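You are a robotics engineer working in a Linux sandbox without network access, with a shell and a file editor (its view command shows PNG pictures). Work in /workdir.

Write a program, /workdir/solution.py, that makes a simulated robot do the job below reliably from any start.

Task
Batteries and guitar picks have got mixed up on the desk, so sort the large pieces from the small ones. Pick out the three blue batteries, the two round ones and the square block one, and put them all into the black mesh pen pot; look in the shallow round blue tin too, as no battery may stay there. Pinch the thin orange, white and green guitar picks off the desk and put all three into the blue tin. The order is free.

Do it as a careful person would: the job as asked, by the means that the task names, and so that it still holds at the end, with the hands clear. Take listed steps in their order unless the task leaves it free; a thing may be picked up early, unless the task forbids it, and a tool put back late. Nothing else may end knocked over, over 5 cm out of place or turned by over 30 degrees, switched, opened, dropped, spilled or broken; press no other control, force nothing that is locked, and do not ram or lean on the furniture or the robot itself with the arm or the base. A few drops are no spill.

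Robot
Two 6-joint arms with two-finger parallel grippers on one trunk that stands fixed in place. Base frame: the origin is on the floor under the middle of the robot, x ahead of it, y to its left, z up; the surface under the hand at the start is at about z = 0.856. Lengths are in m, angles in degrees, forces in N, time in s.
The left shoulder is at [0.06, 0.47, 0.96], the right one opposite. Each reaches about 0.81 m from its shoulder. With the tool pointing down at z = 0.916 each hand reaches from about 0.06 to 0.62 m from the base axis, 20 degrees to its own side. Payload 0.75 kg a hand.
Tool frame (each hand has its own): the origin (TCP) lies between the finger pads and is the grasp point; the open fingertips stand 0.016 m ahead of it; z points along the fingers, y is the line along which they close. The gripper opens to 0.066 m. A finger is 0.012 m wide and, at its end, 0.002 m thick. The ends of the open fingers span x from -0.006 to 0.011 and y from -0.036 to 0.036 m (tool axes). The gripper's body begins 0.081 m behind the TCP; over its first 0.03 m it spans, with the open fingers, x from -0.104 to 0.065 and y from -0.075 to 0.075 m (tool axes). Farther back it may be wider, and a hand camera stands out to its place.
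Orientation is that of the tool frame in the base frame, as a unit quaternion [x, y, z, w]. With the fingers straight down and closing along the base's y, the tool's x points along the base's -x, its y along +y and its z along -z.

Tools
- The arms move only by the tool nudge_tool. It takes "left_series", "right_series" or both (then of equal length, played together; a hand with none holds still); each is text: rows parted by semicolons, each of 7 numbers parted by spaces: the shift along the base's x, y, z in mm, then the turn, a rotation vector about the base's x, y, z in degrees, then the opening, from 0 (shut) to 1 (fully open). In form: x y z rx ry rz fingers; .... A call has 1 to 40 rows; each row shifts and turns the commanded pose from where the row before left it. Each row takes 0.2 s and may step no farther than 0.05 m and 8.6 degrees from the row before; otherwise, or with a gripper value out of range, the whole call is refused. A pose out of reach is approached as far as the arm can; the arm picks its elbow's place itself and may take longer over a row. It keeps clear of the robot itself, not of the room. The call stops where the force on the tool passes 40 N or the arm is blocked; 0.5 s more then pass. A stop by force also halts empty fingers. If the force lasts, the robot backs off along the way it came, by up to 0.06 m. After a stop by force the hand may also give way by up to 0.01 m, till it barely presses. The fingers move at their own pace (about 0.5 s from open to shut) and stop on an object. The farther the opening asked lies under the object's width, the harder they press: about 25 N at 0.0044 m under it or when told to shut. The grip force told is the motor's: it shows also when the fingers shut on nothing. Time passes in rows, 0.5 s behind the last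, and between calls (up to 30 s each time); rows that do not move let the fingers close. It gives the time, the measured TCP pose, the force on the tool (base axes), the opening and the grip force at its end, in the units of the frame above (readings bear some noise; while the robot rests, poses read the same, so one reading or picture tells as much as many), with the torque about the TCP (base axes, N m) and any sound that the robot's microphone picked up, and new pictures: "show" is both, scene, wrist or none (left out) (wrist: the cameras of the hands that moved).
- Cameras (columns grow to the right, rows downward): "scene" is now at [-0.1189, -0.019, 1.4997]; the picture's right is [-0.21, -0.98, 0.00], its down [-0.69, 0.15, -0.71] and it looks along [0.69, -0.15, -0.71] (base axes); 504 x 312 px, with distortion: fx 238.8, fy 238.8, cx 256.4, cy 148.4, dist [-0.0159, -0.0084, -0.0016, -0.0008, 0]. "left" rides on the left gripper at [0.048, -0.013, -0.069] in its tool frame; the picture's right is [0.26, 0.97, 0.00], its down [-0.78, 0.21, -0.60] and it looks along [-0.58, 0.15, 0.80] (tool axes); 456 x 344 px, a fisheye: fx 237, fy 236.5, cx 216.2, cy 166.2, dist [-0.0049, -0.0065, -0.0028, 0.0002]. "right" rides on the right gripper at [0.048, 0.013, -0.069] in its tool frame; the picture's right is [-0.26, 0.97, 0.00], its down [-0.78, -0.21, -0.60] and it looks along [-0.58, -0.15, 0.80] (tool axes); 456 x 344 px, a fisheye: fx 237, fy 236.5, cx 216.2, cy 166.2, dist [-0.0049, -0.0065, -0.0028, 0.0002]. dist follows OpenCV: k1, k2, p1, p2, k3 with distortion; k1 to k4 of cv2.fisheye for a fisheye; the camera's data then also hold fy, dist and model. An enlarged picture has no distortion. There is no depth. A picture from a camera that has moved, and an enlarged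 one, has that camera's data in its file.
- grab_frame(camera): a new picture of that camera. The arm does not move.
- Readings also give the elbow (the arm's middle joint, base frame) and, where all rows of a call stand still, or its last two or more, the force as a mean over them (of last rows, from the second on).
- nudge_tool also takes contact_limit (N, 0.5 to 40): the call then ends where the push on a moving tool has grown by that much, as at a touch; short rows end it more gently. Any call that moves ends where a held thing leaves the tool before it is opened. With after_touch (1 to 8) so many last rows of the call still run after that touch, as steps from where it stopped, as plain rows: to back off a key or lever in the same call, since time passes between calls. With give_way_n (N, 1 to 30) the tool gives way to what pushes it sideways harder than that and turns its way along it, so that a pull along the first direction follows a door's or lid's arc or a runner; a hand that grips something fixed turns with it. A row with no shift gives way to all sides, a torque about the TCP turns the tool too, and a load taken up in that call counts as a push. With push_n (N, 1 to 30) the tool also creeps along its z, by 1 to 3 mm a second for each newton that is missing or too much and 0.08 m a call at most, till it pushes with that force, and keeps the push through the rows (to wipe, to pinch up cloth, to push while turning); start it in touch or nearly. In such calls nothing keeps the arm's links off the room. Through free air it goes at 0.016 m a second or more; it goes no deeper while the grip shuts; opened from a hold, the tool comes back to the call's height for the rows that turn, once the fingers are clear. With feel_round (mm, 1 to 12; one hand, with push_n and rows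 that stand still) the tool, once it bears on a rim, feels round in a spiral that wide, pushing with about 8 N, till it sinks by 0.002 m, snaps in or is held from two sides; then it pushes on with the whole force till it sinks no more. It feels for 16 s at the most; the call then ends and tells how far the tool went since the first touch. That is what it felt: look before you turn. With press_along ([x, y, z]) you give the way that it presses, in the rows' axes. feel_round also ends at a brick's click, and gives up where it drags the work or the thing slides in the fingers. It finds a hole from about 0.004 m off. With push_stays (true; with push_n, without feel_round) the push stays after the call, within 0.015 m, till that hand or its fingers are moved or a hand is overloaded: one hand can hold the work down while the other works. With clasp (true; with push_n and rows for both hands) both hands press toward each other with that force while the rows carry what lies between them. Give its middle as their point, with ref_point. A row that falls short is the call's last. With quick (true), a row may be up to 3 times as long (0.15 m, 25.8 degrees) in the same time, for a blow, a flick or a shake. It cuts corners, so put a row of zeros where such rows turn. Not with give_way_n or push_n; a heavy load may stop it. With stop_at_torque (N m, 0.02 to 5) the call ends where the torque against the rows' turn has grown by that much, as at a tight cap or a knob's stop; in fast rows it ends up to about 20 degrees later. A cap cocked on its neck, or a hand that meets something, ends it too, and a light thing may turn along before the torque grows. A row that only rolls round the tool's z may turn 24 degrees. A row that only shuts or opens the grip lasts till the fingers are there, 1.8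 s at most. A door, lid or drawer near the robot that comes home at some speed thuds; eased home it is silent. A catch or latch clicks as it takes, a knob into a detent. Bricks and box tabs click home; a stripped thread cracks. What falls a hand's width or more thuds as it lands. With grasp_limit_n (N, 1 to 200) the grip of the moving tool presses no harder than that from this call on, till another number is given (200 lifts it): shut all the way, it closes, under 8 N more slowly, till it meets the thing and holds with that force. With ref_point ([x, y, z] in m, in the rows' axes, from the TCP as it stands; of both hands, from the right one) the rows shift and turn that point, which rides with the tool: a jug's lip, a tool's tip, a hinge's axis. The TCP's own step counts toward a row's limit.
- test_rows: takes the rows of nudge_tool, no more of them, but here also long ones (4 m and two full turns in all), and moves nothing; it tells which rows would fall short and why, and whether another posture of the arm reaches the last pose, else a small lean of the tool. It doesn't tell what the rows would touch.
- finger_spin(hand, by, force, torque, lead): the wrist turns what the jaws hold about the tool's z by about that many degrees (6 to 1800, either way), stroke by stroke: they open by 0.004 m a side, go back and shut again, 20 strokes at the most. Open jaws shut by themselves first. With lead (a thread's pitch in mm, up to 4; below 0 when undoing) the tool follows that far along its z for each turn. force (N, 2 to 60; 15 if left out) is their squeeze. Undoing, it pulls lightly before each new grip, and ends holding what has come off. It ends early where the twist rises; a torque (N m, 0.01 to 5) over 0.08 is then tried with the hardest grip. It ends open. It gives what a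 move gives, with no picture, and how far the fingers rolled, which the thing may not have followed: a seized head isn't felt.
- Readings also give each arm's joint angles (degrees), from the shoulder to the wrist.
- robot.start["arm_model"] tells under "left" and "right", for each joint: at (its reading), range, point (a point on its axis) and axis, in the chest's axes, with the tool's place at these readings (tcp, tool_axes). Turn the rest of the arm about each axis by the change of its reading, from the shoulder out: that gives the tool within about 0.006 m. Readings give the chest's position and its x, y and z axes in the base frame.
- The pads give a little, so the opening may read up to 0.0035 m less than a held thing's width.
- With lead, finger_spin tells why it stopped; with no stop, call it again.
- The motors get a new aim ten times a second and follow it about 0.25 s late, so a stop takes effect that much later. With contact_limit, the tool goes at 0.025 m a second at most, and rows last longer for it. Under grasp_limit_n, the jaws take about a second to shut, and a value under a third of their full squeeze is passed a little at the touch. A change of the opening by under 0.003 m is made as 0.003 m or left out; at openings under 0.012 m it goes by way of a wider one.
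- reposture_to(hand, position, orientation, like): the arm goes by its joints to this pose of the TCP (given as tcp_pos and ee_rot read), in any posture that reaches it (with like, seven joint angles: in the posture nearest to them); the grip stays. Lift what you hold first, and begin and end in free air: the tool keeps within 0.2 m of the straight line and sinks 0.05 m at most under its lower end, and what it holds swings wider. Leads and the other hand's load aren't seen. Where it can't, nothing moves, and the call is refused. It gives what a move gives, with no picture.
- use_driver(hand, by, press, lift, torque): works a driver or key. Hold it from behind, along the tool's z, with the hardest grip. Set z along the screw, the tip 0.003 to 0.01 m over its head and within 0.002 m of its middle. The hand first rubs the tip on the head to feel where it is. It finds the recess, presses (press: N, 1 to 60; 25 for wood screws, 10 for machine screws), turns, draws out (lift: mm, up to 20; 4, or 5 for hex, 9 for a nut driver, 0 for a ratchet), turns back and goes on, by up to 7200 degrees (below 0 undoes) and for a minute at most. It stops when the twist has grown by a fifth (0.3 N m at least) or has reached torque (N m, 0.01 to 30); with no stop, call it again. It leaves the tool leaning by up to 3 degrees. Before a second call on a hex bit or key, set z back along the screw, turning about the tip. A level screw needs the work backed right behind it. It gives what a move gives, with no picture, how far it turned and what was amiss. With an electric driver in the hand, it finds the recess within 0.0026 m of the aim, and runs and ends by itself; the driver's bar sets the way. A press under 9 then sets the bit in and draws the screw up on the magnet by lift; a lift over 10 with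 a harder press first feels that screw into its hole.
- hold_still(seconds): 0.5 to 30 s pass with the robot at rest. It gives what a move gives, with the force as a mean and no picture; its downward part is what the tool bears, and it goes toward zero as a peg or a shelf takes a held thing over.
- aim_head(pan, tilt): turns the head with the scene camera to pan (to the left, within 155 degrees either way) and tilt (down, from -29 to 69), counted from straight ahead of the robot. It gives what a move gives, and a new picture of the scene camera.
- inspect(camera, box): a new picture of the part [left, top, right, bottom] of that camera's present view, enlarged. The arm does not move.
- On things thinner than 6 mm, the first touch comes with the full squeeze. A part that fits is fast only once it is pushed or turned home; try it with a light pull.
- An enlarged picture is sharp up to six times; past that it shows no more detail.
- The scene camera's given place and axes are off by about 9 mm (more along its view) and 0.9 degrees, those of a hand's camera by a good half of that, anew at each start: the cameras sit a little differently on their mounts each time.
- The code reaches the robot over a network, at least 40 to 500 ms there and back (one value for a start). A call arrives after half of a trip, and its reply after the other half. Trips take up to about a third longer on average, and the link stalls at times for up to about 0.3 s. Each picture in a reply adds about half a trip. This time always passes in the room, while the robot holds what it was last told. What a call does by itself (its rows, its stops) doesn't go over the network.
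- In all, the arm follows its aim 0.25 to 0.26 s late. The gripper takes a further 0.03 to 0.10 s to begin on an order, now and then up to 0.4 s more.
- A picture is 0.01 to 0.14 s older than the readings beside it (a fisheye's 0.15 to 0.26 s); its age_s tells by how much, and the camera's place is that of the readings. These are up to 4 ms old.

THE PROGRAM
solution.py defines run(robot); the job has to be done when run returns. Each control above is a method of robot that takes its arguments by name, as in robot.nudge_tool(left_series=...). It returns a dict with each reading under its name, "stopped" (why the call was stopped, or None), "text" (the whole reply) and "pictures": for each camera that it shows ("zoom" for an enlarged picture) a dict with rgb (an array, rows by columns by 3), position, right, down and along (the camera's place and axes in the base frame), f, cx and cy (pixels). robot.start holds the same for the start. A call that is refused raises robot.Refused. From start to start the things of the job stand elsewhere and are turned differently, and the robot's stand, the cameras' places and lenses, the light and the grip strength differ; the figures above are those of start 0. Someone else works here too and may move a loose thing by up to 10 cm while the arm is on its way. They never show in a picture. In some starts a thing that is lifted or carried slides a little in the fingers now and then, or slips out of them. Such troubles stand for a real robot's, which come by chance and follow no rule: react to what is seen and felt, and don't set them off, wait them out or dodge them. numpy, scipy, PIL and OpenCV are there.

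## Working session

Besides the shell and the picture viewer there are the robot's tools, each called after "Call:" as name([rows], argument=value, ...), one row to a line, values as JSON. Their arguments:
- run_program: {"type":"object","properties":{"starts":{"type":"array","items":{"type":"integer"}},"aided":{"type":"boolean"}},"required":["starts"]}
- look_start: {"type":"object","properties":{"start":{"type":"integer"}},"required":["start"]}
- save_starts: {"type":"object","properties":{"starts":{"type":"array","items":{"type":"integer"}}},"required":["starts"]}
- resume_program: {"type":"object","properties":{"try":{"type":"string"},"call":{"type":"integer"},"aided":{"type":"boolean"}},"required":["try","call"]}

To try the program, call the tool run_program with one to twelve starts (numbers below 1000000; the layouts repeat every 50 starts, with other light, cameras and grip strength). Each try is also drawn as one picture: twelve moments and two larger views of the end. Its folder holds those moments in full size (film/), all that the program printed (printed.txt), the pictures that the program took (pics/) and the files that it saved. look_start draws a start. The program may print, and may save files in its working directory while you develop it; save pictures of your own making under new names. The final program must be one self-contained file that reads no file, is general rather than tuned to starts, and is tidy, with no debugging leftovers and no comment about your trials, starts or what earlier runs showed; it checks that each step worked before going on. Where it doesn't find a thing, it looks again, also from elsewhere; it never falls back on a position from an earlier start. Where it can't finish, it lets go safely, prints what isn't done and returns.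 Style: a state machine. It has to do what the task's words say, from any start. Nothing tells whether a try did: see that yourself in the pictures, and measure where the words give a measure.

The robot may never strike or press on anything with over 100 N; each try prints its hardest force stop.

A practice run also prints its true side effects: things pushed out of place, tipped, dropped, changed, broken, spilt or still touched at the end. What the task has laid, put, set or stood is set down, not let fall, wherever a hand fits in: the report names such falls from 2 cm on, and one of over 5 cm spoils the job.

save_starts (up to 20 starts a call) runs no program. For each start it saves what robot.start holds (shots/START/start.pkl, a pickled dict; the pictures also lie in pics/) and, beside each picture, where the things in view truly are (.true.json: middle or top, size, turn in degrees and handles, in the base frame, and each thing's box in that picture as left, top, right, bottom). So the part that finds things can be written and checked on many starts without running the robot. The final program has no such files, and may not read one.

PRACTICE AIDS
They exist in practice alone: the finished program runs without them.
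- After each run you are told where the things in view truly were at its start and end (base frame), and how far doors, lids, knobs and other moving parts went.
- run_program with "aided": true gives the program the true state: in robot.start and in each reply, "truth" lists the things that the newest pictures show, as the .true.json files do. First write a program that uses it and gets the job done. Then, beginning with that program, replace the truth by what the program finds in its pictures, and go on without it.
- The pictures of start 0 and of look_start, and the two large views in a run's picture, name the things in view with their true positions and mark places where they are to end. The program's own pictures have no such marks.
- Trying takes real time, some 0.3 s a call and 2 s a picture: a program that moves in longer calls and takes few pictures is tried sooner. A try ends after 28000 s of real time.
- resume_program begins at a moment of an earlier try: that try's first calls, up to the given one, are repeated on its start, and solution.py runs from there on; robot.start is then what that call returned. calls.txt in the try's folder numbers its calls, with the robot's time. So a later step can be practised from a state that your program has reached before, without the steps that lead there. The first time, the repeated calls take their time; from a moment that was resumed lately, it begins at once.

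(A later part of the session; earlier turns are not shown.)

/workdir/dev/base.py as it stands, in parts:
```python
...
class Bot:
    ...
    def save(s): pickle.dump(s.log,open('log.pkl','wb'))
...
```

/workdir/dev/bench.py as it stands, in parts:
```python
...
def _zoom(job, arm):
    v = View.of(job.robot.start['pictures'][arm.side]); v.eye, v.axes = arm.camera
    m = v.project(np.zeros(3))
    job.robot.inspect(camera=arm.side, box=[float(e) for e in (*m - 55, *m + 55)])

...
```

Call:
run_program(starts=[40,41,42,43,44,45,46,47,48,49])

```text
start 40: the program ran to its end; ended at 532 s after 193 calls; force stops 0; side effects: none; picture: runs/039_start40/film.png
truly, at the start (base frame, m): aa battery middle [0.43, 0.05, 0.867], turned -90.0 degrees; pen pot middle [0.545, 0.05, 0.905], turned -90.0 degrees; aa battery middle [0.435, -0.103, 0.863], turned -152.0 degrees; block battery middle [0.463, 0.165, 0.88], turned 4.0 degrees; guitar pick middle [0.32, 0.158, 0.857], turned -163.0 degrees; pick tin middle [0.43, 0.05, 0.867], turned -90.0 degrees; guitar pick middle [0.464, -0.194, 0.857], turned -157.0 degrees; guitar pick middle [0.528, -0.125, 0.857], turned -171.0 degrees; left click button middle [0.621, 0.147, 0.876], slid to -0.0 (shut 0.0, open 0.001); right click button middle [0.626, 0.111, 0.876], slid to -0.0 (shut 0.0, open 0.001)
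truly, at the end (base frame, m): aa battery middle [0.547, 0.068, 0.867], turned -4.0 degrees; pen pot middle [0.546, 0.05, 0.905], turned -90.0 degrees; aa battery middle [0.544, 0.032, 0.867], turned 175.0 degrees; block battery middle [0.55, 0.039, 0.881], turned 176.0 degrees; guitar pick middle [0.434, 0.042, 0.861], turned -165.0 degrees; pick tin middle [0.433, 0.049, 0.867], turned -90.0 degrees; guitar pick middle [0.434, 0.055, 0.862], turned -22.0 degrees; guitar pick middle [0.442, 0.055, 0.862], turned -20.0 degrees; right Shift key middle [0.609, 0.484, 0.873], slid to -0.0 (shut 0.0, open 0.003); number pad 0 key middle [0.593, 0.371, 0.873], slid to -0.0 (shut 0.0, open 0.003); Space key middle [0.587, 0.61, 0.873], slid to -0.0 (shut 0.0, open 0.003); Enter key middle [0.628, 0.479, 0.873], slid to -0.0 (shut 0.0, open 0.003); computer keyboard middle [0.633, 0.528, 0.863], turned -88.0 degrees; Back key middle [0.666, 0.478, 0.873], slid to -0.0 (shut 0.0, open 0.003); number pad minus key middle [0.67, 0.326, 0.873], slid to -0.0 (shut 0.0, open 0.003); Shift key middle [0.603, 0.719, 0.873], slid to -0.0 (shut 0.0, open 0.003)
truly, parts that move: left click button slides from 0 (shut) to 1 (open) mm: -0 at the start, -0 to -0 on the way, -0 at the end; right click button slides from 0 (shut) to 1 (open) mm: -0 at the start, -0 to -0 on the way, -0 at the end; Menu key slides from 0 (shut) to 3 (open) mm: -0 at the start, -0 to -0 on the way, -0 at the end; Sys key slides from 0 (shut) to 3 (open) mm: -0 at the start, -0 to -0 on the way, -0 at the end; right Shift key slides from 0 (shut) to 3 (open) mm: -0 at the start, -0 to -0 on the way, -0 at the end; number pad 0 key slides from 0 (shut) to 3 (open) mm: -0 at the start, -0 to -0 on the way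, -0 at the end; Space key slides from 0 (shut) to 3 (open) mm: -0 at the start, -0 to -0 on the way, -0 at the end; Enter key slides from 0 (shut) to 3 (open) mm: -0 at the start, -0 to -0 on the way, -0 at the end
The batteries are in the pen pot and the picks are in the tin.

start 41: the program ran to its end; ended at 636 s after 200 calls; force stops 0; side effects: none; picture: runs/039_start41/film.png
truly, at the start (base frame, m): aa battery middle [0.43, 0.0, 0.867], turned -90.0 degrees; pen pot middle [0.545, 0.0, 0.905], turned -90.0 degrees; aa battery middle [0.575, -0.209, 0.863], turned -175.0 degrees; block battery middle [0.432, 0.103, 0.88], turned 52.0 degrees; guitar pick middle [0.358, 0.227, 0.857], turned 156.0 degrees; pick tin middle [0.43, 0.0, 0.867], turned -90.0 degrees; guitar pick middle [0.49, -0.244, 0.857], turned 103.0 degrees; guitar pick middle [0.501, -0.164, 0.857], turned -97.0 degrees; desk down button middle [0.296, -0.135, 0.819], slid to -0.0 (shut 0.0, open 0.002); patch cable plug middle [0.613, -0.07, 0.862], turned 180.0 degrees; left click button middle [0.621, 0.097, 0.876], slid to -0.0 (shut 0.0, open 0.001); right click button middle [0.626, 0.061, 0.876], slid to -0.0 (shut 0.0, open 0.001)
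truly, at the end (base frame, m): aa battery middle [0.539, 0.003, 0.867], turned 20.0 degrees; pen pot middle [0.544, -0.001, 0.905], turned -90.0 degrees; aa battery middle [0.537, 0.017, 0.867], turned -160.0 degrees; block battery middle [0.544, -0.018, 0.873], turned -91.0 degrees; guitar pick middle [0.429, 0.001, 0.861], turned -164.0 degrees; pick tin middle [0.43, 0.0, 0.867], turned -90.0 degrees; guitar pick middle [0.441, 0.003, 0.862], turned -15.0 degrees; guitar pick middle [0.414, -0.012, 0.861], turned -19.0 degrees; Sys key middle [0.589, 0.466, 0.873], slid to -0.0 (shut 0.0, open 0.003); right Alt key middle [0.589, 0.49, 0.873], slid to -0.0 (shut 0.0, open 0.003); Menu key middle [0.59, 0.443, 0.873], slid to -0.0 (shut 0.0, open 0.003); right Ctrl key middle [0.591, 0.419, 0.873], slid to -0.0 (shut 0.0, open 0.003); Space key middle [0.587, 0.56, 0.873], slid to -0.0 (shut 0.0, open 0.003); right Shift key middle [0.609, 0.434, 0.873], slid to -0.0 (shut 0.0, open 0.003); Enter key middle [0.628, 0.429, 0.873], slid to -0.0 (shut 0.0, open 0.003); number pad 0 key middle [0.593, 0.321, 0.873], slid to -0.0 (shut 0.0, open 0.003)
truly, parts that move: desk down button slides from 0 (shut) to 2 (open) mm: -0 at the start, -0 to -0 on the way, -0 at the end; left click button slides from 0 (shut) to 1 (open) mm: -0 at the start, -0 to -0 on the way, -0 at the end; right click button slides from 0 (shut) to 1 (open) mm: -0 at the start, -0 to -0 on the way, -0 at the end; right Alt key slides from 0 (shut) to 3 (open) mm: -0 at the start, -0 to -0 on the way, -0 at the end; Sys key slides from 0 (shut) to 3 (open) mm: -0 at the start, -0 to -0 on the way, -0 at the end; Menu key slides from 0 (shut) to 3 (open) mm: -0 at the start, -0 to -0 on the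 way, -0 at the end; right Ctrl key slides from 0 (shut) to 3 (open) mm: -0 at the start, -0 to -0 on the way, -0 at the end; Space key slides from 0 (shut) to 3 (open) mm: -0 at the start, -0 to -0 on the way, -0 at the end
The batteries are in the pen pot and the picks are in the tin.

start 42: the program ran to its end; ended at 581 s after 213 calls; force stops 0; side effects: none; picture: runs/039_start42/film.png
truly, at the start (base frame, m): aa battery middle [0.43, -0.05, 0.867], turned -90.0 degrees; pen pot middle [0.545, -0.05, 0.905], turned -90.0 degrees; aa battery middle [0.435, -0.36, 0.863], turned 8.0 degrees; block battery middle [0.401, 0.166, 0.88], turned -53.0 degrees; guitar pick middle [0.334, -0.015, 0.857], turned -162.0 degrees; pick tin middle [0.43, -0.05, 0.867], turned -90.0 degrees; guitar pick middle [0.315, -0.057, 0.857], turned 71.0 degrees; guitar pick middle [0.389, -0.241, 0.857], turned -52.0 degrees; Space key middle [0.587, 0.51, 0.873], slid to -0.0 (shut 0.0, open 0.003); right Alt key middle [0.589, 0.44, 0.873], slid to -0.0 (shut 0.0, open 0.003); Sys key middle [0.589, 0.416, 0.873], slid to -0.0 (shut 0.0, open 0.003); cube button middle [0.417, 0.765, 0.894], slid to -0.0 (shut 0.0, open 0.002); Menu key middle [0.59, 0.393, 0.873], slid to -0.0 (shut 0.0, open 0.003); Alt key middle [0.585, 0.581, 0.873], slid to -0.0 (shut 0.0, open 0.003); M key middle [0.607, 0.475, 0.873], slid to -0.0 (shut 0.0, open 0.003); N key middle [0.606, 0.494, 0.873], slid to -0.0 (shut 0.0, open 0.003)
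truly, at the end (base frame, m): aa battery middle [0.562, -0.053, 0.867], turned -104.0 degrees; pen pot middle [0.543, -0.049, 0.905], turned -90.0 degrees; aa battery middle [0.535, -0.033, 0.867], turned 27.0 degrees; block battery middle [0.538, -0.056, 0.884], turned -65.0 degrees; guitar pick middle [0.421, -0.059, 0.861], turned -166.0 degrees; pick tin middle [0.43, -0.05, 0.867], turned -90.0 degrees; guitar pick middle [0.43, -0.048, 0.861], turned -15.0 degrees; guitar pick middle [0.441, -0.049, 0.862], turned -27.0 degrees; right Alt key middle [0.589, 0.44, 0.873], slid to -0.0 (shut 0.0, open 0.003); Space key middle [0.587, 0.51, 0.873], slid to -0.0 (shut 0.0, open 0.003); right Shift key middle [0.609, 0.384, 0.873], slid to -0.0 (shut 0.0, open 0.003); Enter key middle [0.628, 0.379, 0.873], slid to -0.0 (shut 0.0, open 0.003); computer keyboard middle [0.633, 0.428, 0.863], turned -88.0 degrees; Shift key middle [0.603, 0.619, 0.873], slid to -0.0 (shut 0.0, open 0.003); number pad 0 key middle [0.593, 0.271, 0.873], slid to -0.0 (shut 0.0, open 0.003); number pad 1 key middle [0.612, 0.281, 0.873], slid to -0.0 (shut 0.0, open 0.003)
truly, parts that move: Space key slides from 0 (shut) to 3 (open) mm: -0 at the start, -0 to -0 on the way, -0 at the end; right Alt key slides from 0 (shut) to 3 (open) mm: -0 at the start, -0 to -0 on the way, -0 at the end; Sys key slides from 0 (shut) to 3 (open) mm: -0 at the start, -0 to -0 on the way, -0 at the end; cube button slides from 0 (shut) to 2 (open) mm: -0 at the start, -0 to -0 on the way, -0 at the end; Menu key slides from 0 (shut) to 3 (open) mm: -0 at the start, -0 to -0 on the way, -0 at the end; Alt key slides from 0 (shut) to 3 (open) mm: -0 at the start, -0 to -0 on the way, -0 at the end;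 M key slides from 0 (shut) to 3 (open) mm: -0 at the start, -0 to -0 on the way, -0 at the end; N key slides from 0 (shut) to 3 (open) mm: -0 at the start, -0 to -0 on the way, -0 at the end
Trouble: the left hand has lost its load.
The batteries are in the pen pot and the picks are in the tin.

start 43: the program ran to its end; ended at 546 s after 185 calls; force stops 0; side effects: none; picture: runs/039_start43/film.png
truly, at the start (base frame, m): aa battery middle [0.43, -0.05, 0.867], turned -90.0 degrees; pen pot middle [0.545, -0.05, 0.905], turned -90.0 degrees; aa battery middle [0.434, -0.342, 0.863], turned 39.0 degrees; block battery middle [0.526, 0.142, 0.88], turned 86.0 degrees; guitar pick middle [0.458, 0.167, 0.857], turned -166.0 degrees; pick tin middle [0.43, -0.05, 0.867], turned -90.0 degrees; guitar pick middle [0.416, -0.292, 0.857], turned 55.0 degrees; guitar pick middle [0.471, -0.122, 0.857], turned 95.0 degrees; patch cable plug middle [0.613, -0.12, 0.862], turned 180.0 degrees; left click button middle [0.621, 0.047, 0.876], slid to -0.0 (shut 0.0, open 0.001); patch cable plug middle [0.613, -0.075, 0.862], turned 180.0 degrees; right click button middle [0.626, 0.011, 0.876], slid to -0.0 (shut 0.0, open 0.001); number pad comma key middle [0.594, 0.224, 0.873], slid to -0.0 (shut 0.0, open 0.003); number pad dot key middle [0.594, 0.243, 0.873], slid to -0.0 (shut 0.0, open 0.003)
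truly, at the end (base frame, m): aa battery middle [0.563, -0.042, 0.867], turned -65.0 degrees; pen pot middle [0.547, -0.05, 0.905], turned -90.0 degrees; aa battery middle [0.528, -0.043, 0.867], turned 72.0 degrees; block battery middle [0.545, -0.053, 0.882], turned 162.0 degrees; guitar pick middle [0.42, -0.058, 0.862], turned -163.0 degrees; pick tin middle [0.431, -0.05, 0.867], turned -90.0 degrees; guitar pick middle [0.43, -0.045, 0.861], turned -18.0 degrees; guitar pick middle [0.445, -0.049, 0.861], turned -29.0 degrees; Space key middle [0.587, 0.51, 0.873], slid to -0.0 (shut 0.0, open 0.003); right Alt key middle [0.589, 0.439, 0.873], slid to -0.0 (shut 0.0, open 0.003); Sys key middle [0.589, 0.416, 0.873], slid to -0.0 (shut 0.0, open 0.003); Menu key middle [0.59, 0.392, 0.873], slid to -0.0 (shut 0.0, open 0.003); M key middle [0.607, 0.475, 0.873], slid to -0.0 (shut 0.0, open 0.003); comma key middle [0.607, 0.456, 0.873], slid to -0.0 (shut 0.0, open 0.003); talk button middle [0.417, 0.741, 0.894], slid to -0.0 (shut 0.0, open 0.002); Alt key middle [0.585, 0.58, 0.873], slid to -0.0 (shut 0.0, open 0.003)
truly, parts that move: left click button slides from 0 (shut) to 1 (open) mm: -0 at the start, -0 to -0 on the way, -0 at the end; right click button slides from 0 (shut) to 1 (open) mm: -0 at the start, -0 to -0 on the way, -0 at the end; number pad comma key slides from 0 (shut) to 3 (open) mm: -0 at the start, -0 to -0 on the way, -0 at the end; number pad dot key slides from 0 (shut) to 3 (open) mm: -0 at the start, -0 to -0 on the way, -0 at the end; Space key slides from 0 (shut) to 3 (open) mm: -0 at the start, -0 to -0 on the way, -0 at the end; Menu key slides from 0 (shut) to 3 (open) mm: -0 at the start, -0 to -0 on the way, -0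 at the end; right Ctrl key slides from 0 (shut) to 3 (open) mm: -0 at the start, -0 to -0 on the way, -0 at the end; talk button slides from 0 (shut) to 2 (open) mm: -0 at the start, -0 to -0 on the way, -0 at the end
The batteries are in the pen pot and the picks are in the tin.

start 44: the program ran to its end; ended at 530 s after 188 calls; force stops 0; side effects: none; picture: runs/039_start44/film.png
truly, at the start (base frame, m): aa battery middle [0.43, 0.05, 0.867], turned -90.0 degrees; pen pot middle [0.545, 0.05, 0.905], turned -90.0 degrees; aa battery middle [0.583, -0.217, 0.863], turned 142.0 degrees; block battery middle [0.406, 0.224, 0.88], turned -170.0 degrees; guitar pick middle [0.531, 0.246, 0.857], turned -143.0 degrees; pick tin middle [0.43, 0.05, 0.867], turned -90.0 degrees; guitar pick middle [0.529, -0.023, 0.857], turned 145.0 degrees; guitar pick middle [0.405, -0.09, 0.857], turned -82.0 degrees; left click button middle [0.621, 0.147, 0.876], slid to -0.0 (shut 0.0, open 0.001); patch cable plug middle [0.613, -0.02, 0.862], turned 180.0 degrees; right click button middle [0.626, 0.111, 0.876], slid to -0.0 (shut 0.0, open 0.001)
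truly, at the end (base frame, m): aa battery middle [0.53, 0.042, 0.867], turned -62.0 degrees; pen pot middle [0.546, 0.051, 0.905], turned -90.0 degrees; aa battery middle [0.541, 0.053, 0.867], turned 118.0 degrees; block battery middle [0.555, 0.061, 0.877], turned 56.0 degrees; guitar pick middle [0.423, 0.045, 0.863], turned -154.0 degrees; pick tin middle [0.434, 0.05, 0.867], turned -90.0 degrees; guitar pick middle [0.425, 0.059, 0.862], turned -15.0 degrees; guitar pick middle [0.432, 0.052, 0.861], turned -15.0 degrees; Menu key middle [0.59, 0.493, 0.873], slid to -0.0 (shut 0.0, open 0.003); right Ctrl key middle [0.591, 0.469, 0.873], slid to -0.0 (shut 0.0, open 0.003); Sys key middle [0.589, 0.516, 0.873], slid to -0.0 (shut 0.0, open 0.003); Left key middle [0.591, 0.442, 0.873], slid to -0.0 (shut 0.0, open 0.003); right Alt key middle [0.589, 0.54, 0.873], slid to -0.0 (shut 0.0, open 0.003); Down key middle [0.592, 0.424, 0.873], slid to -0.0 (shut 0.0, open 0.003); Right key middle [0.592, 0.405, 0.873], slid to -0.0 (shut 0.0, open 0.003); right Shift key middle [0.609, 0.484, 0.873], slid to -0.0 (shut 0.0, open 0.003)
truly, parts that move: left click button slides from 0 (shut) to 1 (open) mm: -0 at the start, -0 to -0 on the way, -0 at the end; right click button slides from 0 (shut) to 1 (open) mm: -0 at the start, -0 to -0 on the way, -0 at the end; right Ctrl key slides from 0 (shut) to 3 (open) mm: -0 at the start, -0 to -0 on the way, -0 at the end; Menu key slides from 0 (shut) to 3 (open) mm: -0 at the start, -0 to -0 on the way, -0 at the end; Left key slides from 0 (shut) to 3 (open) mm: -0 at the start, -0 to -0 on the way, -0 at the end; Sys key slides from 0 (shut) to 3 (open) mm: -0 at the start, -0 to -0 on the way, -0 at the end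; right Alt key slides from 0 (shut) to 3 (open) mm: -0 at the start, -0 to -0 on the way, -0 at the end; Right key slides from 0 (shut) to 3 (open) mm: -0 at the start, -0 to -0 on the way, -0 at the end
The batteries are in the pen pot and the picks are in the tin.

start 45: the program ran to its end; ended at 517 s after 183 calls; force stops 0; side effects: none; picture: runs/039_start45/film.png
truly, at the start (base frame, m): aa battery middle [0.43, -0.05, 0.867], turned -90.0 degrees; pen pot middle [0.545, -0.05, 0.905], turned -90.0 degrees; aa battery middle [0.565, -0.175, 0.863], turned -37.0 degrees; block battery middle [0.504, 0.153, 0.88], turned 13.0 degrees; guitar pick middle [0.466, 0.086, 0.857], turned 61.0 degrees; pick tin middle [0.43, -0.05, 0.867], turned -90.0 degrees; guitar pick middle [0.46, -0.184, 0.857], turned 164.0 degrees; guitar pick middle [0.413, -0.125, 0.857], turned -21.0 degrees; left click button middle [0.621, 0.047, 0.876], slid to -0.0 (shut 0.0, open 0.001); number pad comma key middle [0.594, 0.224, 0.873], slid to -0.0 (shut 0.0, open 0.003); right click button middle [0.626, 0.011, 0.876], slid to -0.0 (shut 0.0, open 0.001); number pad dot key middle [0.594, 0.243, 0.873], slid to -0.0 (shut 0.0, open 0.003); patch cable plug middle [0.613, -0.12, 0.862], turned 180.0 degrees
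truly, at the end (base frame, m): aa battery middle [0.531, -0.043, 0.867], turned -111.0 degrees; pen pot middle [0.549, -0.05, 0.905], turned -89.0 degrees; aa battery middle [0.567, -0.055, 0.867], turned 77.0 degrees; block battery middle [0.557, -0.047, 0.886], turned 167.0 degrees; guitar pick middle [0.434, -0.039, 0.862], turned -163.0 degrees; pick tin middle [0.43, -0.05, 0.867], turned -90.0 degrees; guitar pick middle [0.429, -0.06, 0.862], turned -24.0 degrees; guitar pick middle [0.432, -0.043, 0.861], turned -21.0 degrees; Space key middle [0.587, 0.51, 0.873], slid to -0.0 (shut 0.0, open 0.003); right Alt key middle [0.589, 0.439, 0.873], slid to -0.0 (shut 0.0, open 0.003); Sys key middle [0.589, 0.416, 0.873], slid to -0.0 (shut 0.0, open 0.003); talk button middle [0.417, 0.741, 0.894], slid to -0.0 (shut 0.0, open 0.002); Menu key middle [0.59, 0.392, 0.873], slid to -0.0 (shut 0.0, open 0.003); Alt key middle [0.585, 0.58, 0.873], slid to -0.0 (shut 0.0, open 0.003); right Ctrl key middle [0.591, 0.369, 0.873], slid to -0.0 (shut 0.0, open 0.003); Fn key middle [0.584, 0.604, 0.873], slid to -0.0 (shut 0.0, open 0.003)
truly, parts that move: left click button slides from 0 (shut) to 1 (open) mm: -0 at the start, -0 to -0 on the way, -0 at the end; number pad comma key slides from 0 (shut) to 3 (open) mm: -0 at the start, -0 to -0 on the way, -0 at the end; right click button slides from 0 (shut) to 1 (open) mm: -0 at the start, -0 to -0 on the way, -0 at the end; number pad dot key slides from 0 (shut) to 3 (open) mm: -0 at the start, -0 to -0 on the way, -0 at the end; Space key slides from 0 (shut) to 3 (open) mm: -0 at the start, -0 to -0 on the way, -0 at the end; right Alt key slides from 0 (shut) to 3 (open) mm: -0 at the start, -0 to -0 on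 the way, -0 at the end; Sys key slides from 0 (shut) to 3 (open) mm: -0 at the start, -0 to -0 on the way, -0 at the end; Menu key slides from 0 (shut) to 3 (open) mm: -0 at the start, -0 to -0 on the way, -0 at the end
The batteries are in the pen pot and the picks are in the tin.

start 46: the program ran to its end; ended at 571 s after 182 calls; force stops 0; side effects: none; picture: runs/039_start46/film.png
truly, at the start (base frame, m): aa battery middle [0.43, -0.05, 0.867], turned -90.0 degrees; pen pot middle [0.545, -0.05, 0.905], turned -90.0 degrees; aa battery middle [0.438, -0.165, 0.863], turned 73.0 degrees; block battery middle [0.507, 0.217, 0.88], turned -62.0 degrees; guitar pick middle [0.338, 0.057, 0.857], turned 177.0 degrees; pick tin middle [0.43, -0.05, 0.867], turned -90.0 degrees; guitar pick middle [0.37, -0.167, 0.857], turned 42.0 degrees; guitar pick middle [0.56, -0.217, 0.857], turned 153.0 degrees; talk button middle [0.417, 0.741, 0.894], slid to -0.0 (shut 0.0, open 0.002); Space key middle [0.587, 0.51, 0.873], slid to -0.0 (shut 0.0, open 0.003); right Alt key middle [0.589, 0.439, 0.873], slid to -0.0 (shut 0.0, open 0.003); cube button middle [0.417, 0.765, 0.894], slid to -0.0 (shut 0.0, open 0.002); Sys key middle [0.589, 0.416, 0.873], slid to -0.0 (shut 0.0, open 0.003); Menu key middle [0.59, 0.392, 0.873], slid to -0.0 (shut 0.0, open 0.003); Alt key middle [0.585, 0.58, 0.873], slid to -0.0 (shut 0.0, open 0.003); M key middle [0.607, 0.475, 0.873], slid to -0.0 (shut 0.0, open 0.003)
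truly, at the end (base frame, m): aa battery middle [0.562, -0.05, 0.867], turned -93.0 degrees; pen pot middle [0.545, -0.05, 0.905], turned -90.0 degrees; aa battery middle [0.57, -0.037, 0.899], turned 176.0 degrees; block battery middle [0.545, -0.068, 0.884], turned -93.0 degrees; guitar pick middle [0.432, -0.051, 0.861], turned -169.0 degrees; pick tin middle [0.433, -0.05, 0.867], turned -90.0 degrees; guitar pick middle [0.445, -0.043, 0.861], turned -19.0 degrees; guitar pick middle [0.422, -0.045, 0.862], turned -27.0 degrees; Space key middle [0.587, 0.51, 0.873], slid to -0.0 (shut 0.0, open 0.003); right Shift key middle [0.609, 0.384, 0.873], slid to -0.0 (shut 0.0, open 0.003); Shift key middle [0.603, 0.619, 0.873], slid to -0.0 (shut 0.0, open 0.003); computer keyboard middle [0.633, 0.428, 0.863], turned -89.0 degrees; Enter key middle [0.628, 0.379, 0.873], slid to -0.0 (shut 0.0, open 0.003); main volume knob middle [0.479, 0.793, 0.912], turned to -68.0 degrees (shut -135.0, open 135.0); Right key middle [0.592, 0.305, 0.873], slid to -0.0 (shut 0.0, open 0.003); Up key middle [0.611, 0.324, 0.873], slid to -0.0 (shut 0.0, open 0.003)
truly, parts that move: talk button slides from 0 (shut) to 2 (open) mm: -0 at the start, -0 to -0 on the way, -0 at the end; Space key slides from 0 (shut) to 3 (open) mm: -0 at the start, -0 to -0 on the way, -0 at the end; right Alt key slides from 0 (shut) to 3 (open) mm: -0 at the start, -0 to -0 on the way, -0 at the end; cube button slides from 0 (shut) to 2 (open) mm: -0 at the start, -0 to -0 on the way, -0 at the end; Sys key slides from 0 (shut) to 3 (open) mm: -0 at the start, -0 to -0 on the way, -0 at the end; Menu key slides from 0 (shut) to 3 (open) mm: -0 at the start, -0 to -0 on the way, -0 at the end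; Alt key slides from 0 (shut) to 3 (open) mm: -0 at the start, -0 to -0 on the way, -0 at the end; M key slides from 0 (shut) to 3 (open) mm: -0 at the start, -0 to -0 on the way, -0 at the end
The batteries are in the pen pot and the picks are in the tin.

start 47: the program ran to its end; ended at 603 s after 203 calls; force stops 0; side effects: none; picture: runs/039_start47/film.png
truly, at the start (base frame, m): aa battery middle [0.43, 0.0, 0.867], turned -90.0 degrees; pen pot middle [0.591, -0.129, 0.905], turned -89.0 degrees; aa battery middle [0.542, -0.314, 0.863], turned 121.0 degrees; block battery middle [0.549, 0.213, 0.88], turned 32.0 degrees; guitar pick middle [0.345, 0.095, 0.857], turned 34.0 degrees; pick tin middle [0.43, 0.0, 0.867], turned -90.0 degrees; guitar pick middle [0.348, -0.07, 0.857], turned 33.0 degrees; guitar pick middle [0.526, -0.031, 0.857], turned -177.0 degrees; patch cable plug middle [0.613, -0.07, 0.862], turned 180.0 degrees; left click button middle [0.621, 0.097, 0.876], slid to -0.0 (shut 0.0, open 0.001); right click button middle [0.626, 0.061, 0.876], slid to -0.0 (shut 0.0, open 0.001); patch cable plug middle [0.613, -0.025, 0.862], turned -180.0 degrees
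truly, at the end (base frame, m): aa battery middle [0.613, -0.133, 0.885], turned 98.0 degrees; pen pot middle [0.591, -0.129, 0.905], turned -89.0 degrees; aa battery middle [0.587, -0.116, 0.867], turned -163.0 degrees; block battery middle [0.593, -0.15, 0.884], turned -77.0 degrees; guitar pick middle [0.433, -0.003, 0.861], turned -160.0 degrees; pick tin middle [0.43, 0.0, 0.867], turned -90.0 degrees; guitar pick middle [0.419, 0.001, 0.861], turned -15.0 degrees; guitar pick middle [0.444, 0.001, 0.862], turned -17.0 degrees; right Alt key middle [0.589, 0.49, 0.873], slid to -0.0 (shut 0.0, open 0.003); Sys key middle [0.589, 0.466, 0.873], slid to -0.0 (shut 0.0, open 0.003); right Ctrl key middle [0.591, 0.419, 0.873], slid to -0.0 (shut 0.0, open 0.003); Space key middle [0.587, 0.56, 0.873], slid to -0.0 (shut 0.0, open 0.003); right Shift key middle [0.609, 0.434, 0.873], slid to -0.0 (shut 0.0, open 0.003); Alt key middle [0.585, 0.631, 0.873], slid to -0.0 (shut 0.0, open 0.003); Enter key middle [0.628, 0.429, 0.873], slid to -0.0 (shut 0.0, open 0.003); number pad 0 key middle [0.593, 0.321, 0.873], slid to -0.0 (shut 0.0, open 0.003)
truly, parts that move: left click button slides from 0 (shut) to 1 (open) mm: -0 at the start, -0 to -0 on the way, -0 at the end; right click button slides from 0 (shut) to 1 (open) mm: -0 at the start, -0 to -0 on the way, -0 at the end; Sys key slides from 0 (shut) to 3 (open) mm: -0 at the start, -0 to -0 on the way, -0 at the end; right Alt key slides from 0 (shut) to 3 (open) mm: -0 at the start, -0 to -0 on the way, -0 at the end; Menu key slides from 0 (shut) to 3 (open) mm: -0 at the start, -0 to -0 on the way, -0 at the end; right Ctrl key slides from 0 (shut) to 3 (open) mm: -0 at the start, -0 to -0 on the way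, -0 at the end; Space key slides from 0 (shut) to 3 (open) mm: -0 at the start, -0 to -0 on the way, -0 at the end; slash key slides from 0 (shut) to 3 (open) mm: -0 at the start, -0 to -0 on the way, -0 at the end
The batteries are in the pen pot and the picks are in the tin.

start 48: the program ran to its end; ended at 510 s after 179 calls; force stops 0; side effects: none; picture: runs/039_start48/film.png
truly, at the start (base frame, m): aa battery middle [0.43, 0.05, 0.867], turned -90.0 degrees; pen pot middle [0.545, 0.05, 0.905], turned -90.0 degrees; aa battery middle [0.474, -0.277, 0.863], turned 126.0 degrees; block battery middle [0.428, 0.13, 0.88], turned 156.0 degrees; guitar pick middle [0.382, 0.237, 0.857], turned -68.0 degrees; pick tin middle [0.43, 0.05, 0.867], turned -90.0 degrees; guitar pick middle [0.43, -0.181, 0.857], turned -45.0 degrees; guitar pick middle [0.523, -0.154, 0.857], turned -172.0 degrees; left click button middle [0.621, 0.147, 0.876], slid to -0.0 (shut 0.0, open 0.001); right click button middle [0.626, 0.111, 0.876], slid to -0.0 (shut 0.0, open 0.001)
truly, at the end (base frame, m): aa battery middle [0.553, 0.068, 0.867], turned 163.0 degrees; pen pot middle [0.547, 0.05, 0.905], turned -90.0 degrees; aa battery middle [0.551, 0.03, 0.867], turned -166.0 degrees; block battery middle [0.542, 0.059, 0.879], turned -176.0 degrees; guitar pick middle [0.425, 0.05, 0.861], turned -140.0 degrees; pick tin middle [0.43, 0.051, 0.867], turned -90.0 degrees; guitar pick middle [0.446, 0.055, 0.861], turned -16.0 degrees; guitar pick middle [0.419, 0.052, 0.862], turned -17.0 degrees; right Ctrl key middle [0.591, 0.469, 0.873], slid to -0.0 (shut 0.0, open 0.003); Menu key middle [0.59, 0.492, 0.873], slid to -0.0 (shut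 0.0, open 0.003); Sys key middle [0.589, 0.516, 0.873], slid to -0.0 (shut 0.0, open 0.003); number pad 0 key middle [0.593, 0.371, 0.873], slid to -0.0 (shut 0.0, open 0.003); right Alt key middle [0.589, 0.539, 0.873], slid to -0.0 (shut 0.0, open 0.003); right Shift key middle [0.609, 0.484, 0.873], slid to -0.0 (shut 0.0, open 0.003); slash key middle [0.608, 0.519, 0.873], slid to -0.0 (shut 0.0, open 0.003); dot key middle [0.608, 0.538, 0.873], slid to -0.0 (shut 0.0, open 0.003)
truly, parts that move: left click button slides from 0 (shut) to 1 (open) mm: -0 at the start, -0 to -0 on the way, -0 at the end; right click button slides from 0 (shut) to 1 (open) mm: -0 at the start, -0 to -0 on the way, -0 at the end; right Shift key slides from 0 (shut) to 3 (open) mm: -0 at the start, -0 to -0 on the way, -0 at the end; number pad 0 key slides from 0 (shut) to 3 (open) mm: -0 at the start, -0 to -0 on the way, -0 at the end; Space key slides from 0 (shut) to 3 (open) mm: -0 at the start, -0 to -0 on the way, -0 at the end; Enter key slides from 0 (shut) to 3 (open) mm: -0 at the start, -0 to -0 on the way, -0 at the end; number pad comma key slides from 0 (shut) to 3 (open) mm: -0 at the start, -0 to -0 on the way, -0 at the end; Back key slides from 0 (shut) to 3 (open) mm: -0 at the start, -0 to -0 on the way, -0 at the end
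The batteries are in the pen pot and the picks are in the tin.

start 49: the program ran to its end; ended at 527 s after 184 calls; force stops 0; side effects: none; picture: runs/039_start49/film.png
truly, at the start (base frame, m): aa battery middle [0.43, 0.0, 0.867], turned -90.0 degrees; pen pot middle [0.545, 0.0, 0.905], turned -90.0 degrees; aa battery middle [0.547, -0.27, 0.863], turned -30.0 degrees; block battery middle [0.577, 0.221, 0.88], turned -90.0 degrees; guitar pick middle [0.481, 0.213, 0.857], turned 101.0 degrees; pick tin middle [0.43, 0.0, 0.867], turned -90.0 degrees; guitar pick middle [0.464, -0.089, 0.857], turned -180.0 degrees; guitar pick middle [0.521, -0.189, 0.857], turned 45.0 degrees; left click button middle [0.621, 0.097, 0.876], slid to -0.0 (shut 0.0, open 0.001)
truly, at the end (base frame, m): aa battery middle [0.546, 0.007, 0.867], turned -18.0 degrees; pen pot middle [0.544, -0.002, 0.905], turned -90.0 degrees; aa battery middle [0.537, -0.017, 0.867], turned -22.0 degrees; block battery middle [0.543, -0.013, 0.887], turned -109.0 degrees; guitar pick middle [0.422, -0.009, 0.861], turned -174.0 degrees; pick tin middle [0.433, -0.001, 0.867], turned -89.0 degrees; guitar pick middle [0.437, 0.003, 0.861], turned -19.0 degrees; guitar pick middle [0.44, -0.001, 0.862], turned -13.0 degrees; Sys key middle [0.589, 0.466, 0.873], slid to -0.0 (shut 0.0, open 0.003); right Alt key middle [0.589, 0.489, 0.873], slid to -0.0 (shut 0.0, open 0.003); Menu key middle [0.59, 0.442, 0.873], slid to -0.0 (shut 0.0, open 0.003); right Ctrl key middle [0.591, 0.419, 0.873], slid to -0.0 (shut 0.0, open 0.003); Space key middle [0.587, 0.56, 0.873], slid to -0.0 (shut 0.0, open 0.003); right Shift key middle [0.609, 0.434, 0.873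], slid to -0.0 (shut 0.0, open 0.003); Enter key middle [0.628, 0.429, 0.873], slid to -0.0 (shut 0.0, open 0.003); J key middle [0.625, 0.535, 0.873], slid to -0.0 (shut 0.0, open 0.003)
truly, parts that move: left click button slides from 0 (shut) to 1 (open) mm: -0 at the start, -0 to -0 on the way, -0 at the end; Sys key slides from 0 (shut) to 3 (open) mm: -0 at the start, -0 to -0 on the way, -0 at the end; right Alt key slides from 0 (shut) to 3 (open) mm: -0 at the start, -0 to -0 on the way, -0 at the end; Menu key slides from 0 (shut) to 3 (open) mm: -0 at the start, -0 to -0 on the way, -0 at the end; right Ctrl key slides from 0 (shut) to 3 (open) mm: -0 at the start, -0 to -0 on the way, -0 at the end; Space key slides from 0 (shut) to 3 (open) mm: -0 at the start, -0 to -0 on the way, -0 at the end; right Shift key slides from 0 (shut) to 3 (open) mm: -0 at the start, -0 to -0 on the way, -0 at the end; Enter key slides from 0 (shut) to 3 (open) mm: -0 at the start, -0 to -0 on the way, -0 at the end
The batteries are in the pen pot and the picks are in the tin.
```

View /workdir/runs/039_start42/film.png

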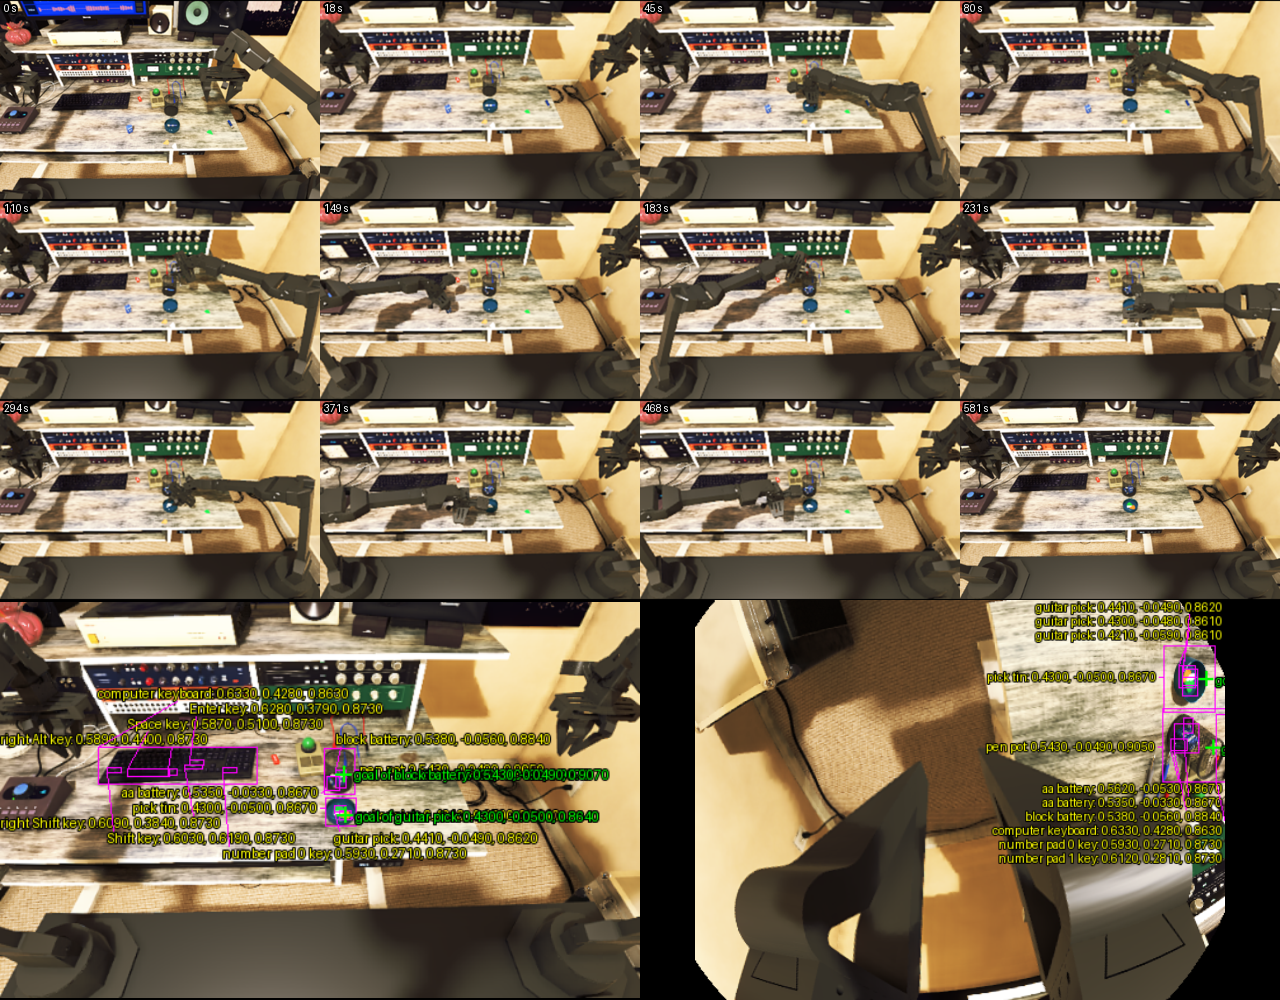

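```bash
cd /workdir && cat runs/039_start42/printed.txt; ls runs/039_start42 runs/039_start42/film; sed -n 1,110p runs/039_start42/calls.txt | cut -c1-160 | paste - - - ; ls runs/039_start42/pics | grep png | tr '\n' ' '; grep -l . runs/03[789]_*/printed.txt | xargs grep -v "^The batteries are"
```

```text
Trouble: the left hand has lost its load.
The batteries are in the pen pot and the picks are in the tin.
runs/039_start42:
calls.txt
film
film.png
pics
printed.txt
solution.py

runs/039_start42/film:
00_0s.png
01_18s.png
02_45s.png
03_80s.png
04_110s.png
05_149s.png
06_183s.png
07_231s.png
08_294s.png
09_371s.png
10_468s.png
11_581s.png
1 1.1 s aim_head	2 2.8 s nudge_tool	3 6.2 s nudge_tool
4 6.3 s inspect	5 6.4 s inspect	6 6.5 s inspect
7 6.7 s inspect	8 6.8 s inspect	9 6.9 s inspect
10 11.6 s nudge_tool	11 12.0 s inspect	12 12.2 s grab_frame
13 14.8 s nudge_tool	14 15.2 s inspect	15 15.3 s grab_frame
16 18.4 s nudge_tool	17 22.0 s nudge_tool	18 22.4 s inspect
19 24.5 s nudge_tool	20 24.9 s inspect	21 25.0 s grab_frame
22 29.1 s nudge_tool	23 29.2 s inspect	24 29.3 s inspect
25 29.4 s inspect	26 29.5 s inspect	27 29.6 s inspect
28 29.8 s inspect	29 39.1 s nudge_tool	30 41.2 s nudge_tool
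31 43.0 s nudge_tool	32 45.1 s nudge_tool	33 47.0 s nudge_tool
34 48.4 s nudge_tool	35 49.6 s nudge_tool	36 51.2 s nudge_tool
37 53.4 s nudge_tool	38 62.3 s nudge_tool	39 64.4 s nudge_tool
40 65.8 s nudge_tool	41 74.3 s nudge_tool	42 75.9 s nudge_tool
43 77.4 s nudge_tool	44 79.6 s nudge_tool	45 84.3 s nudge_tool
46 90.5 s nudge_tool	47 92.7 s nudge_tool	48 94.5 s nudge_tool
49 96.5 s nudge_tool	50 98.4 s nudge_tool	51 100.0 s nudge_tool
52 101.8 s nudge_tool	53 104.0 s nudge_tool	54 109.6 s nudge_tool
55 111.7 s nudge_tool	56 113.1 s nudge_tool	57 121.4 s nudge_tool
58 123.0 s nudge_tool	59 124.1 s nudge_tool	60 125.7 s nudge_tool
61 127.7 s nudge_tool	62 132.3 s nudge_tool	63 138.0 s nudge_tool
64 141.6 s nudge_tool	65 143.6 s nudge_tool	66 145.4 s nudge_tool
67 147.5 s nudge_tool	68 149.3 s nudge_tool	69 150.9 s nudge_tool
70 152.6 s nudge_tool	71 154.7 s nudge_tool	72 161.0 s nudge_tool
73 163.0 s nudge_tool	74 164.4 s nudge_tool	75 172.7 s nudge_tool
76 174.0 s nudge_tool	77 175.4 s nudge_tool	78 177.4 s nudge_tool
79 182.6 s nudge_tool	80 188.4 s nudge_tool	81 192.9 s nudge_tool
82 195.3 s nudge_tool	83 197.3 s nudge_tool	84 198.9 s nudge_tool
85 207.2 s nudge_tool	86 209.0 s nudge_tool	87 216.4 s nudge_tool
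88 218.7 s nudge_tool	89 220.2 s nudge_tool	90 228.6 s nudge_tool
91 230.6 s nudge_tool	92 234.8 s nudge_tool	93 237.0 s nudge_tool
94 238.6 s nudge_tool	95 241.6 s nudge_tool	96 243.5 s nudge_tool
97 252.6 s nudge_tool	98 256.4 s nudge_tool	99 259.2 s nudge_tool
100 261.2 s nudge_tool	101 263.0 s nudge_tool	102 264.2 s nudge_tool
103 265.4 s nudge_tool	104 266.9 s nudge_tool	105 269.5 s nudge_tool
106 278.7 s nudge_tool	107 285.5 s nudge_tool	108 287.1 s nudge_tool
109 288.5 s nudge_tool	110 290.7 s nudge_tool	
000_left.png 000_right.png 000_scene.png 001_scene.png 005_zoom.png 006_zoom.png 007_zoom.png 008_zoom.png 009_zoom.png 010_zoom.png 011_left.png 013_zoom.png 014_left.png 015_left.png 016_zoom.png 017_left.png 020_right.png 021_zoom.png 022_right.png 024_zoom.png 025_right.png 027_zoom.png 028_zoom.png 029_zoom.png 030_zoom.png 032_zoom.png 033_zoom.png 034_right.png 037_right.png 038_right.png 040_right.png 046_right.png 049_right.png 056_right.png 057_right.png 060_right.png 061_right.png 063_right.png 068_right.png 071_right.png 078_right.png 081_left.png 084_left.png 085_left.png 086_left.png 091_left.png 094_left.png 100_left.png 103_right.png 105_right.png 106_right.png 110_right.png 111_right.png 112_right.png 116_right.png 118_right.png 119_right.png 122_right.png 125_right.png 127_right.png 128_right.png 133_right.png 136_right.png 138_right.png 144_right.png 146_left.png 147_left.png 149_left.png 152_left.png 153_left.png 155_left.png 158_left.png 161_left.png 162_left.png 163_left.png 168_left.png 173_zoom.png 174_zoom.png 175_zoom.png 176_zoom.png 177_zoom.png 178_zoom.png 179_left.png 180_left.png 181_left.png 185_left.png 186_left.png 187_left.png 191_left.png 192_left.png 193_left.png 196_left.png 199_left.png 200_left.png 201_left.png 205_left.png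 208_left.png 210_left.png 215_left.png 218_right.png 219_right.png 220_right.png 223_right.png 224_right.png 225_right.png 229_right.png 231_right.png 232_right.png 233_right.png 237_right.png 240_right.png 242_right.png 247_right.png 249_zoom.png 250_zoom.png 251_zoom.png 252_zoom.png 253_zoom.png 254_zoom.png runs/039_start42/printed.txt:Trouble: the left hand has lost its load.
```

```bash
cd /workdir && python - <<'E'
from PIL import Image, ImageDraw
import glob
names=['161_left','162_left','163_left','168_left','173_zoom','174_zoom','175_zoom','176_zoom','179_left','180_left','210_left','215_left']
W,H=380,290
im=Image.new('RGB',(4*W,3*H))
for i,n in enumerate(names):
    p=Image.open(f'runs/039_start42/pics/{n}.png').convert('RGB'); p.thumbnail((W,H)); ImageDraw.Draw(p).text((4,4),n,fill=(255,0,255)); im.paste(p,(i%4*W,i//4*H))
im.save('dev/t.png')
import sys, json, numpy as np
im=Image.new('RGB',(5*300,2*420))
for i,s in enumerate(range(40,50)):
    zs=sorted(glob.glob(f'runs/039_start{s}/pics/*_zoom.png'))[-6:]
    for j,z in enumerate(zs[2:4]):
        p=Image.open(z).convert('RGB').resize((300,210)); ImageDraw.Draw(p).text((4,4),str(s),fill=(255,0,255)); im.paste(p,(i%5*300,i//5*420+j*210))
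im.save('dev/t2.png')
E
```

```text
(no output)
```

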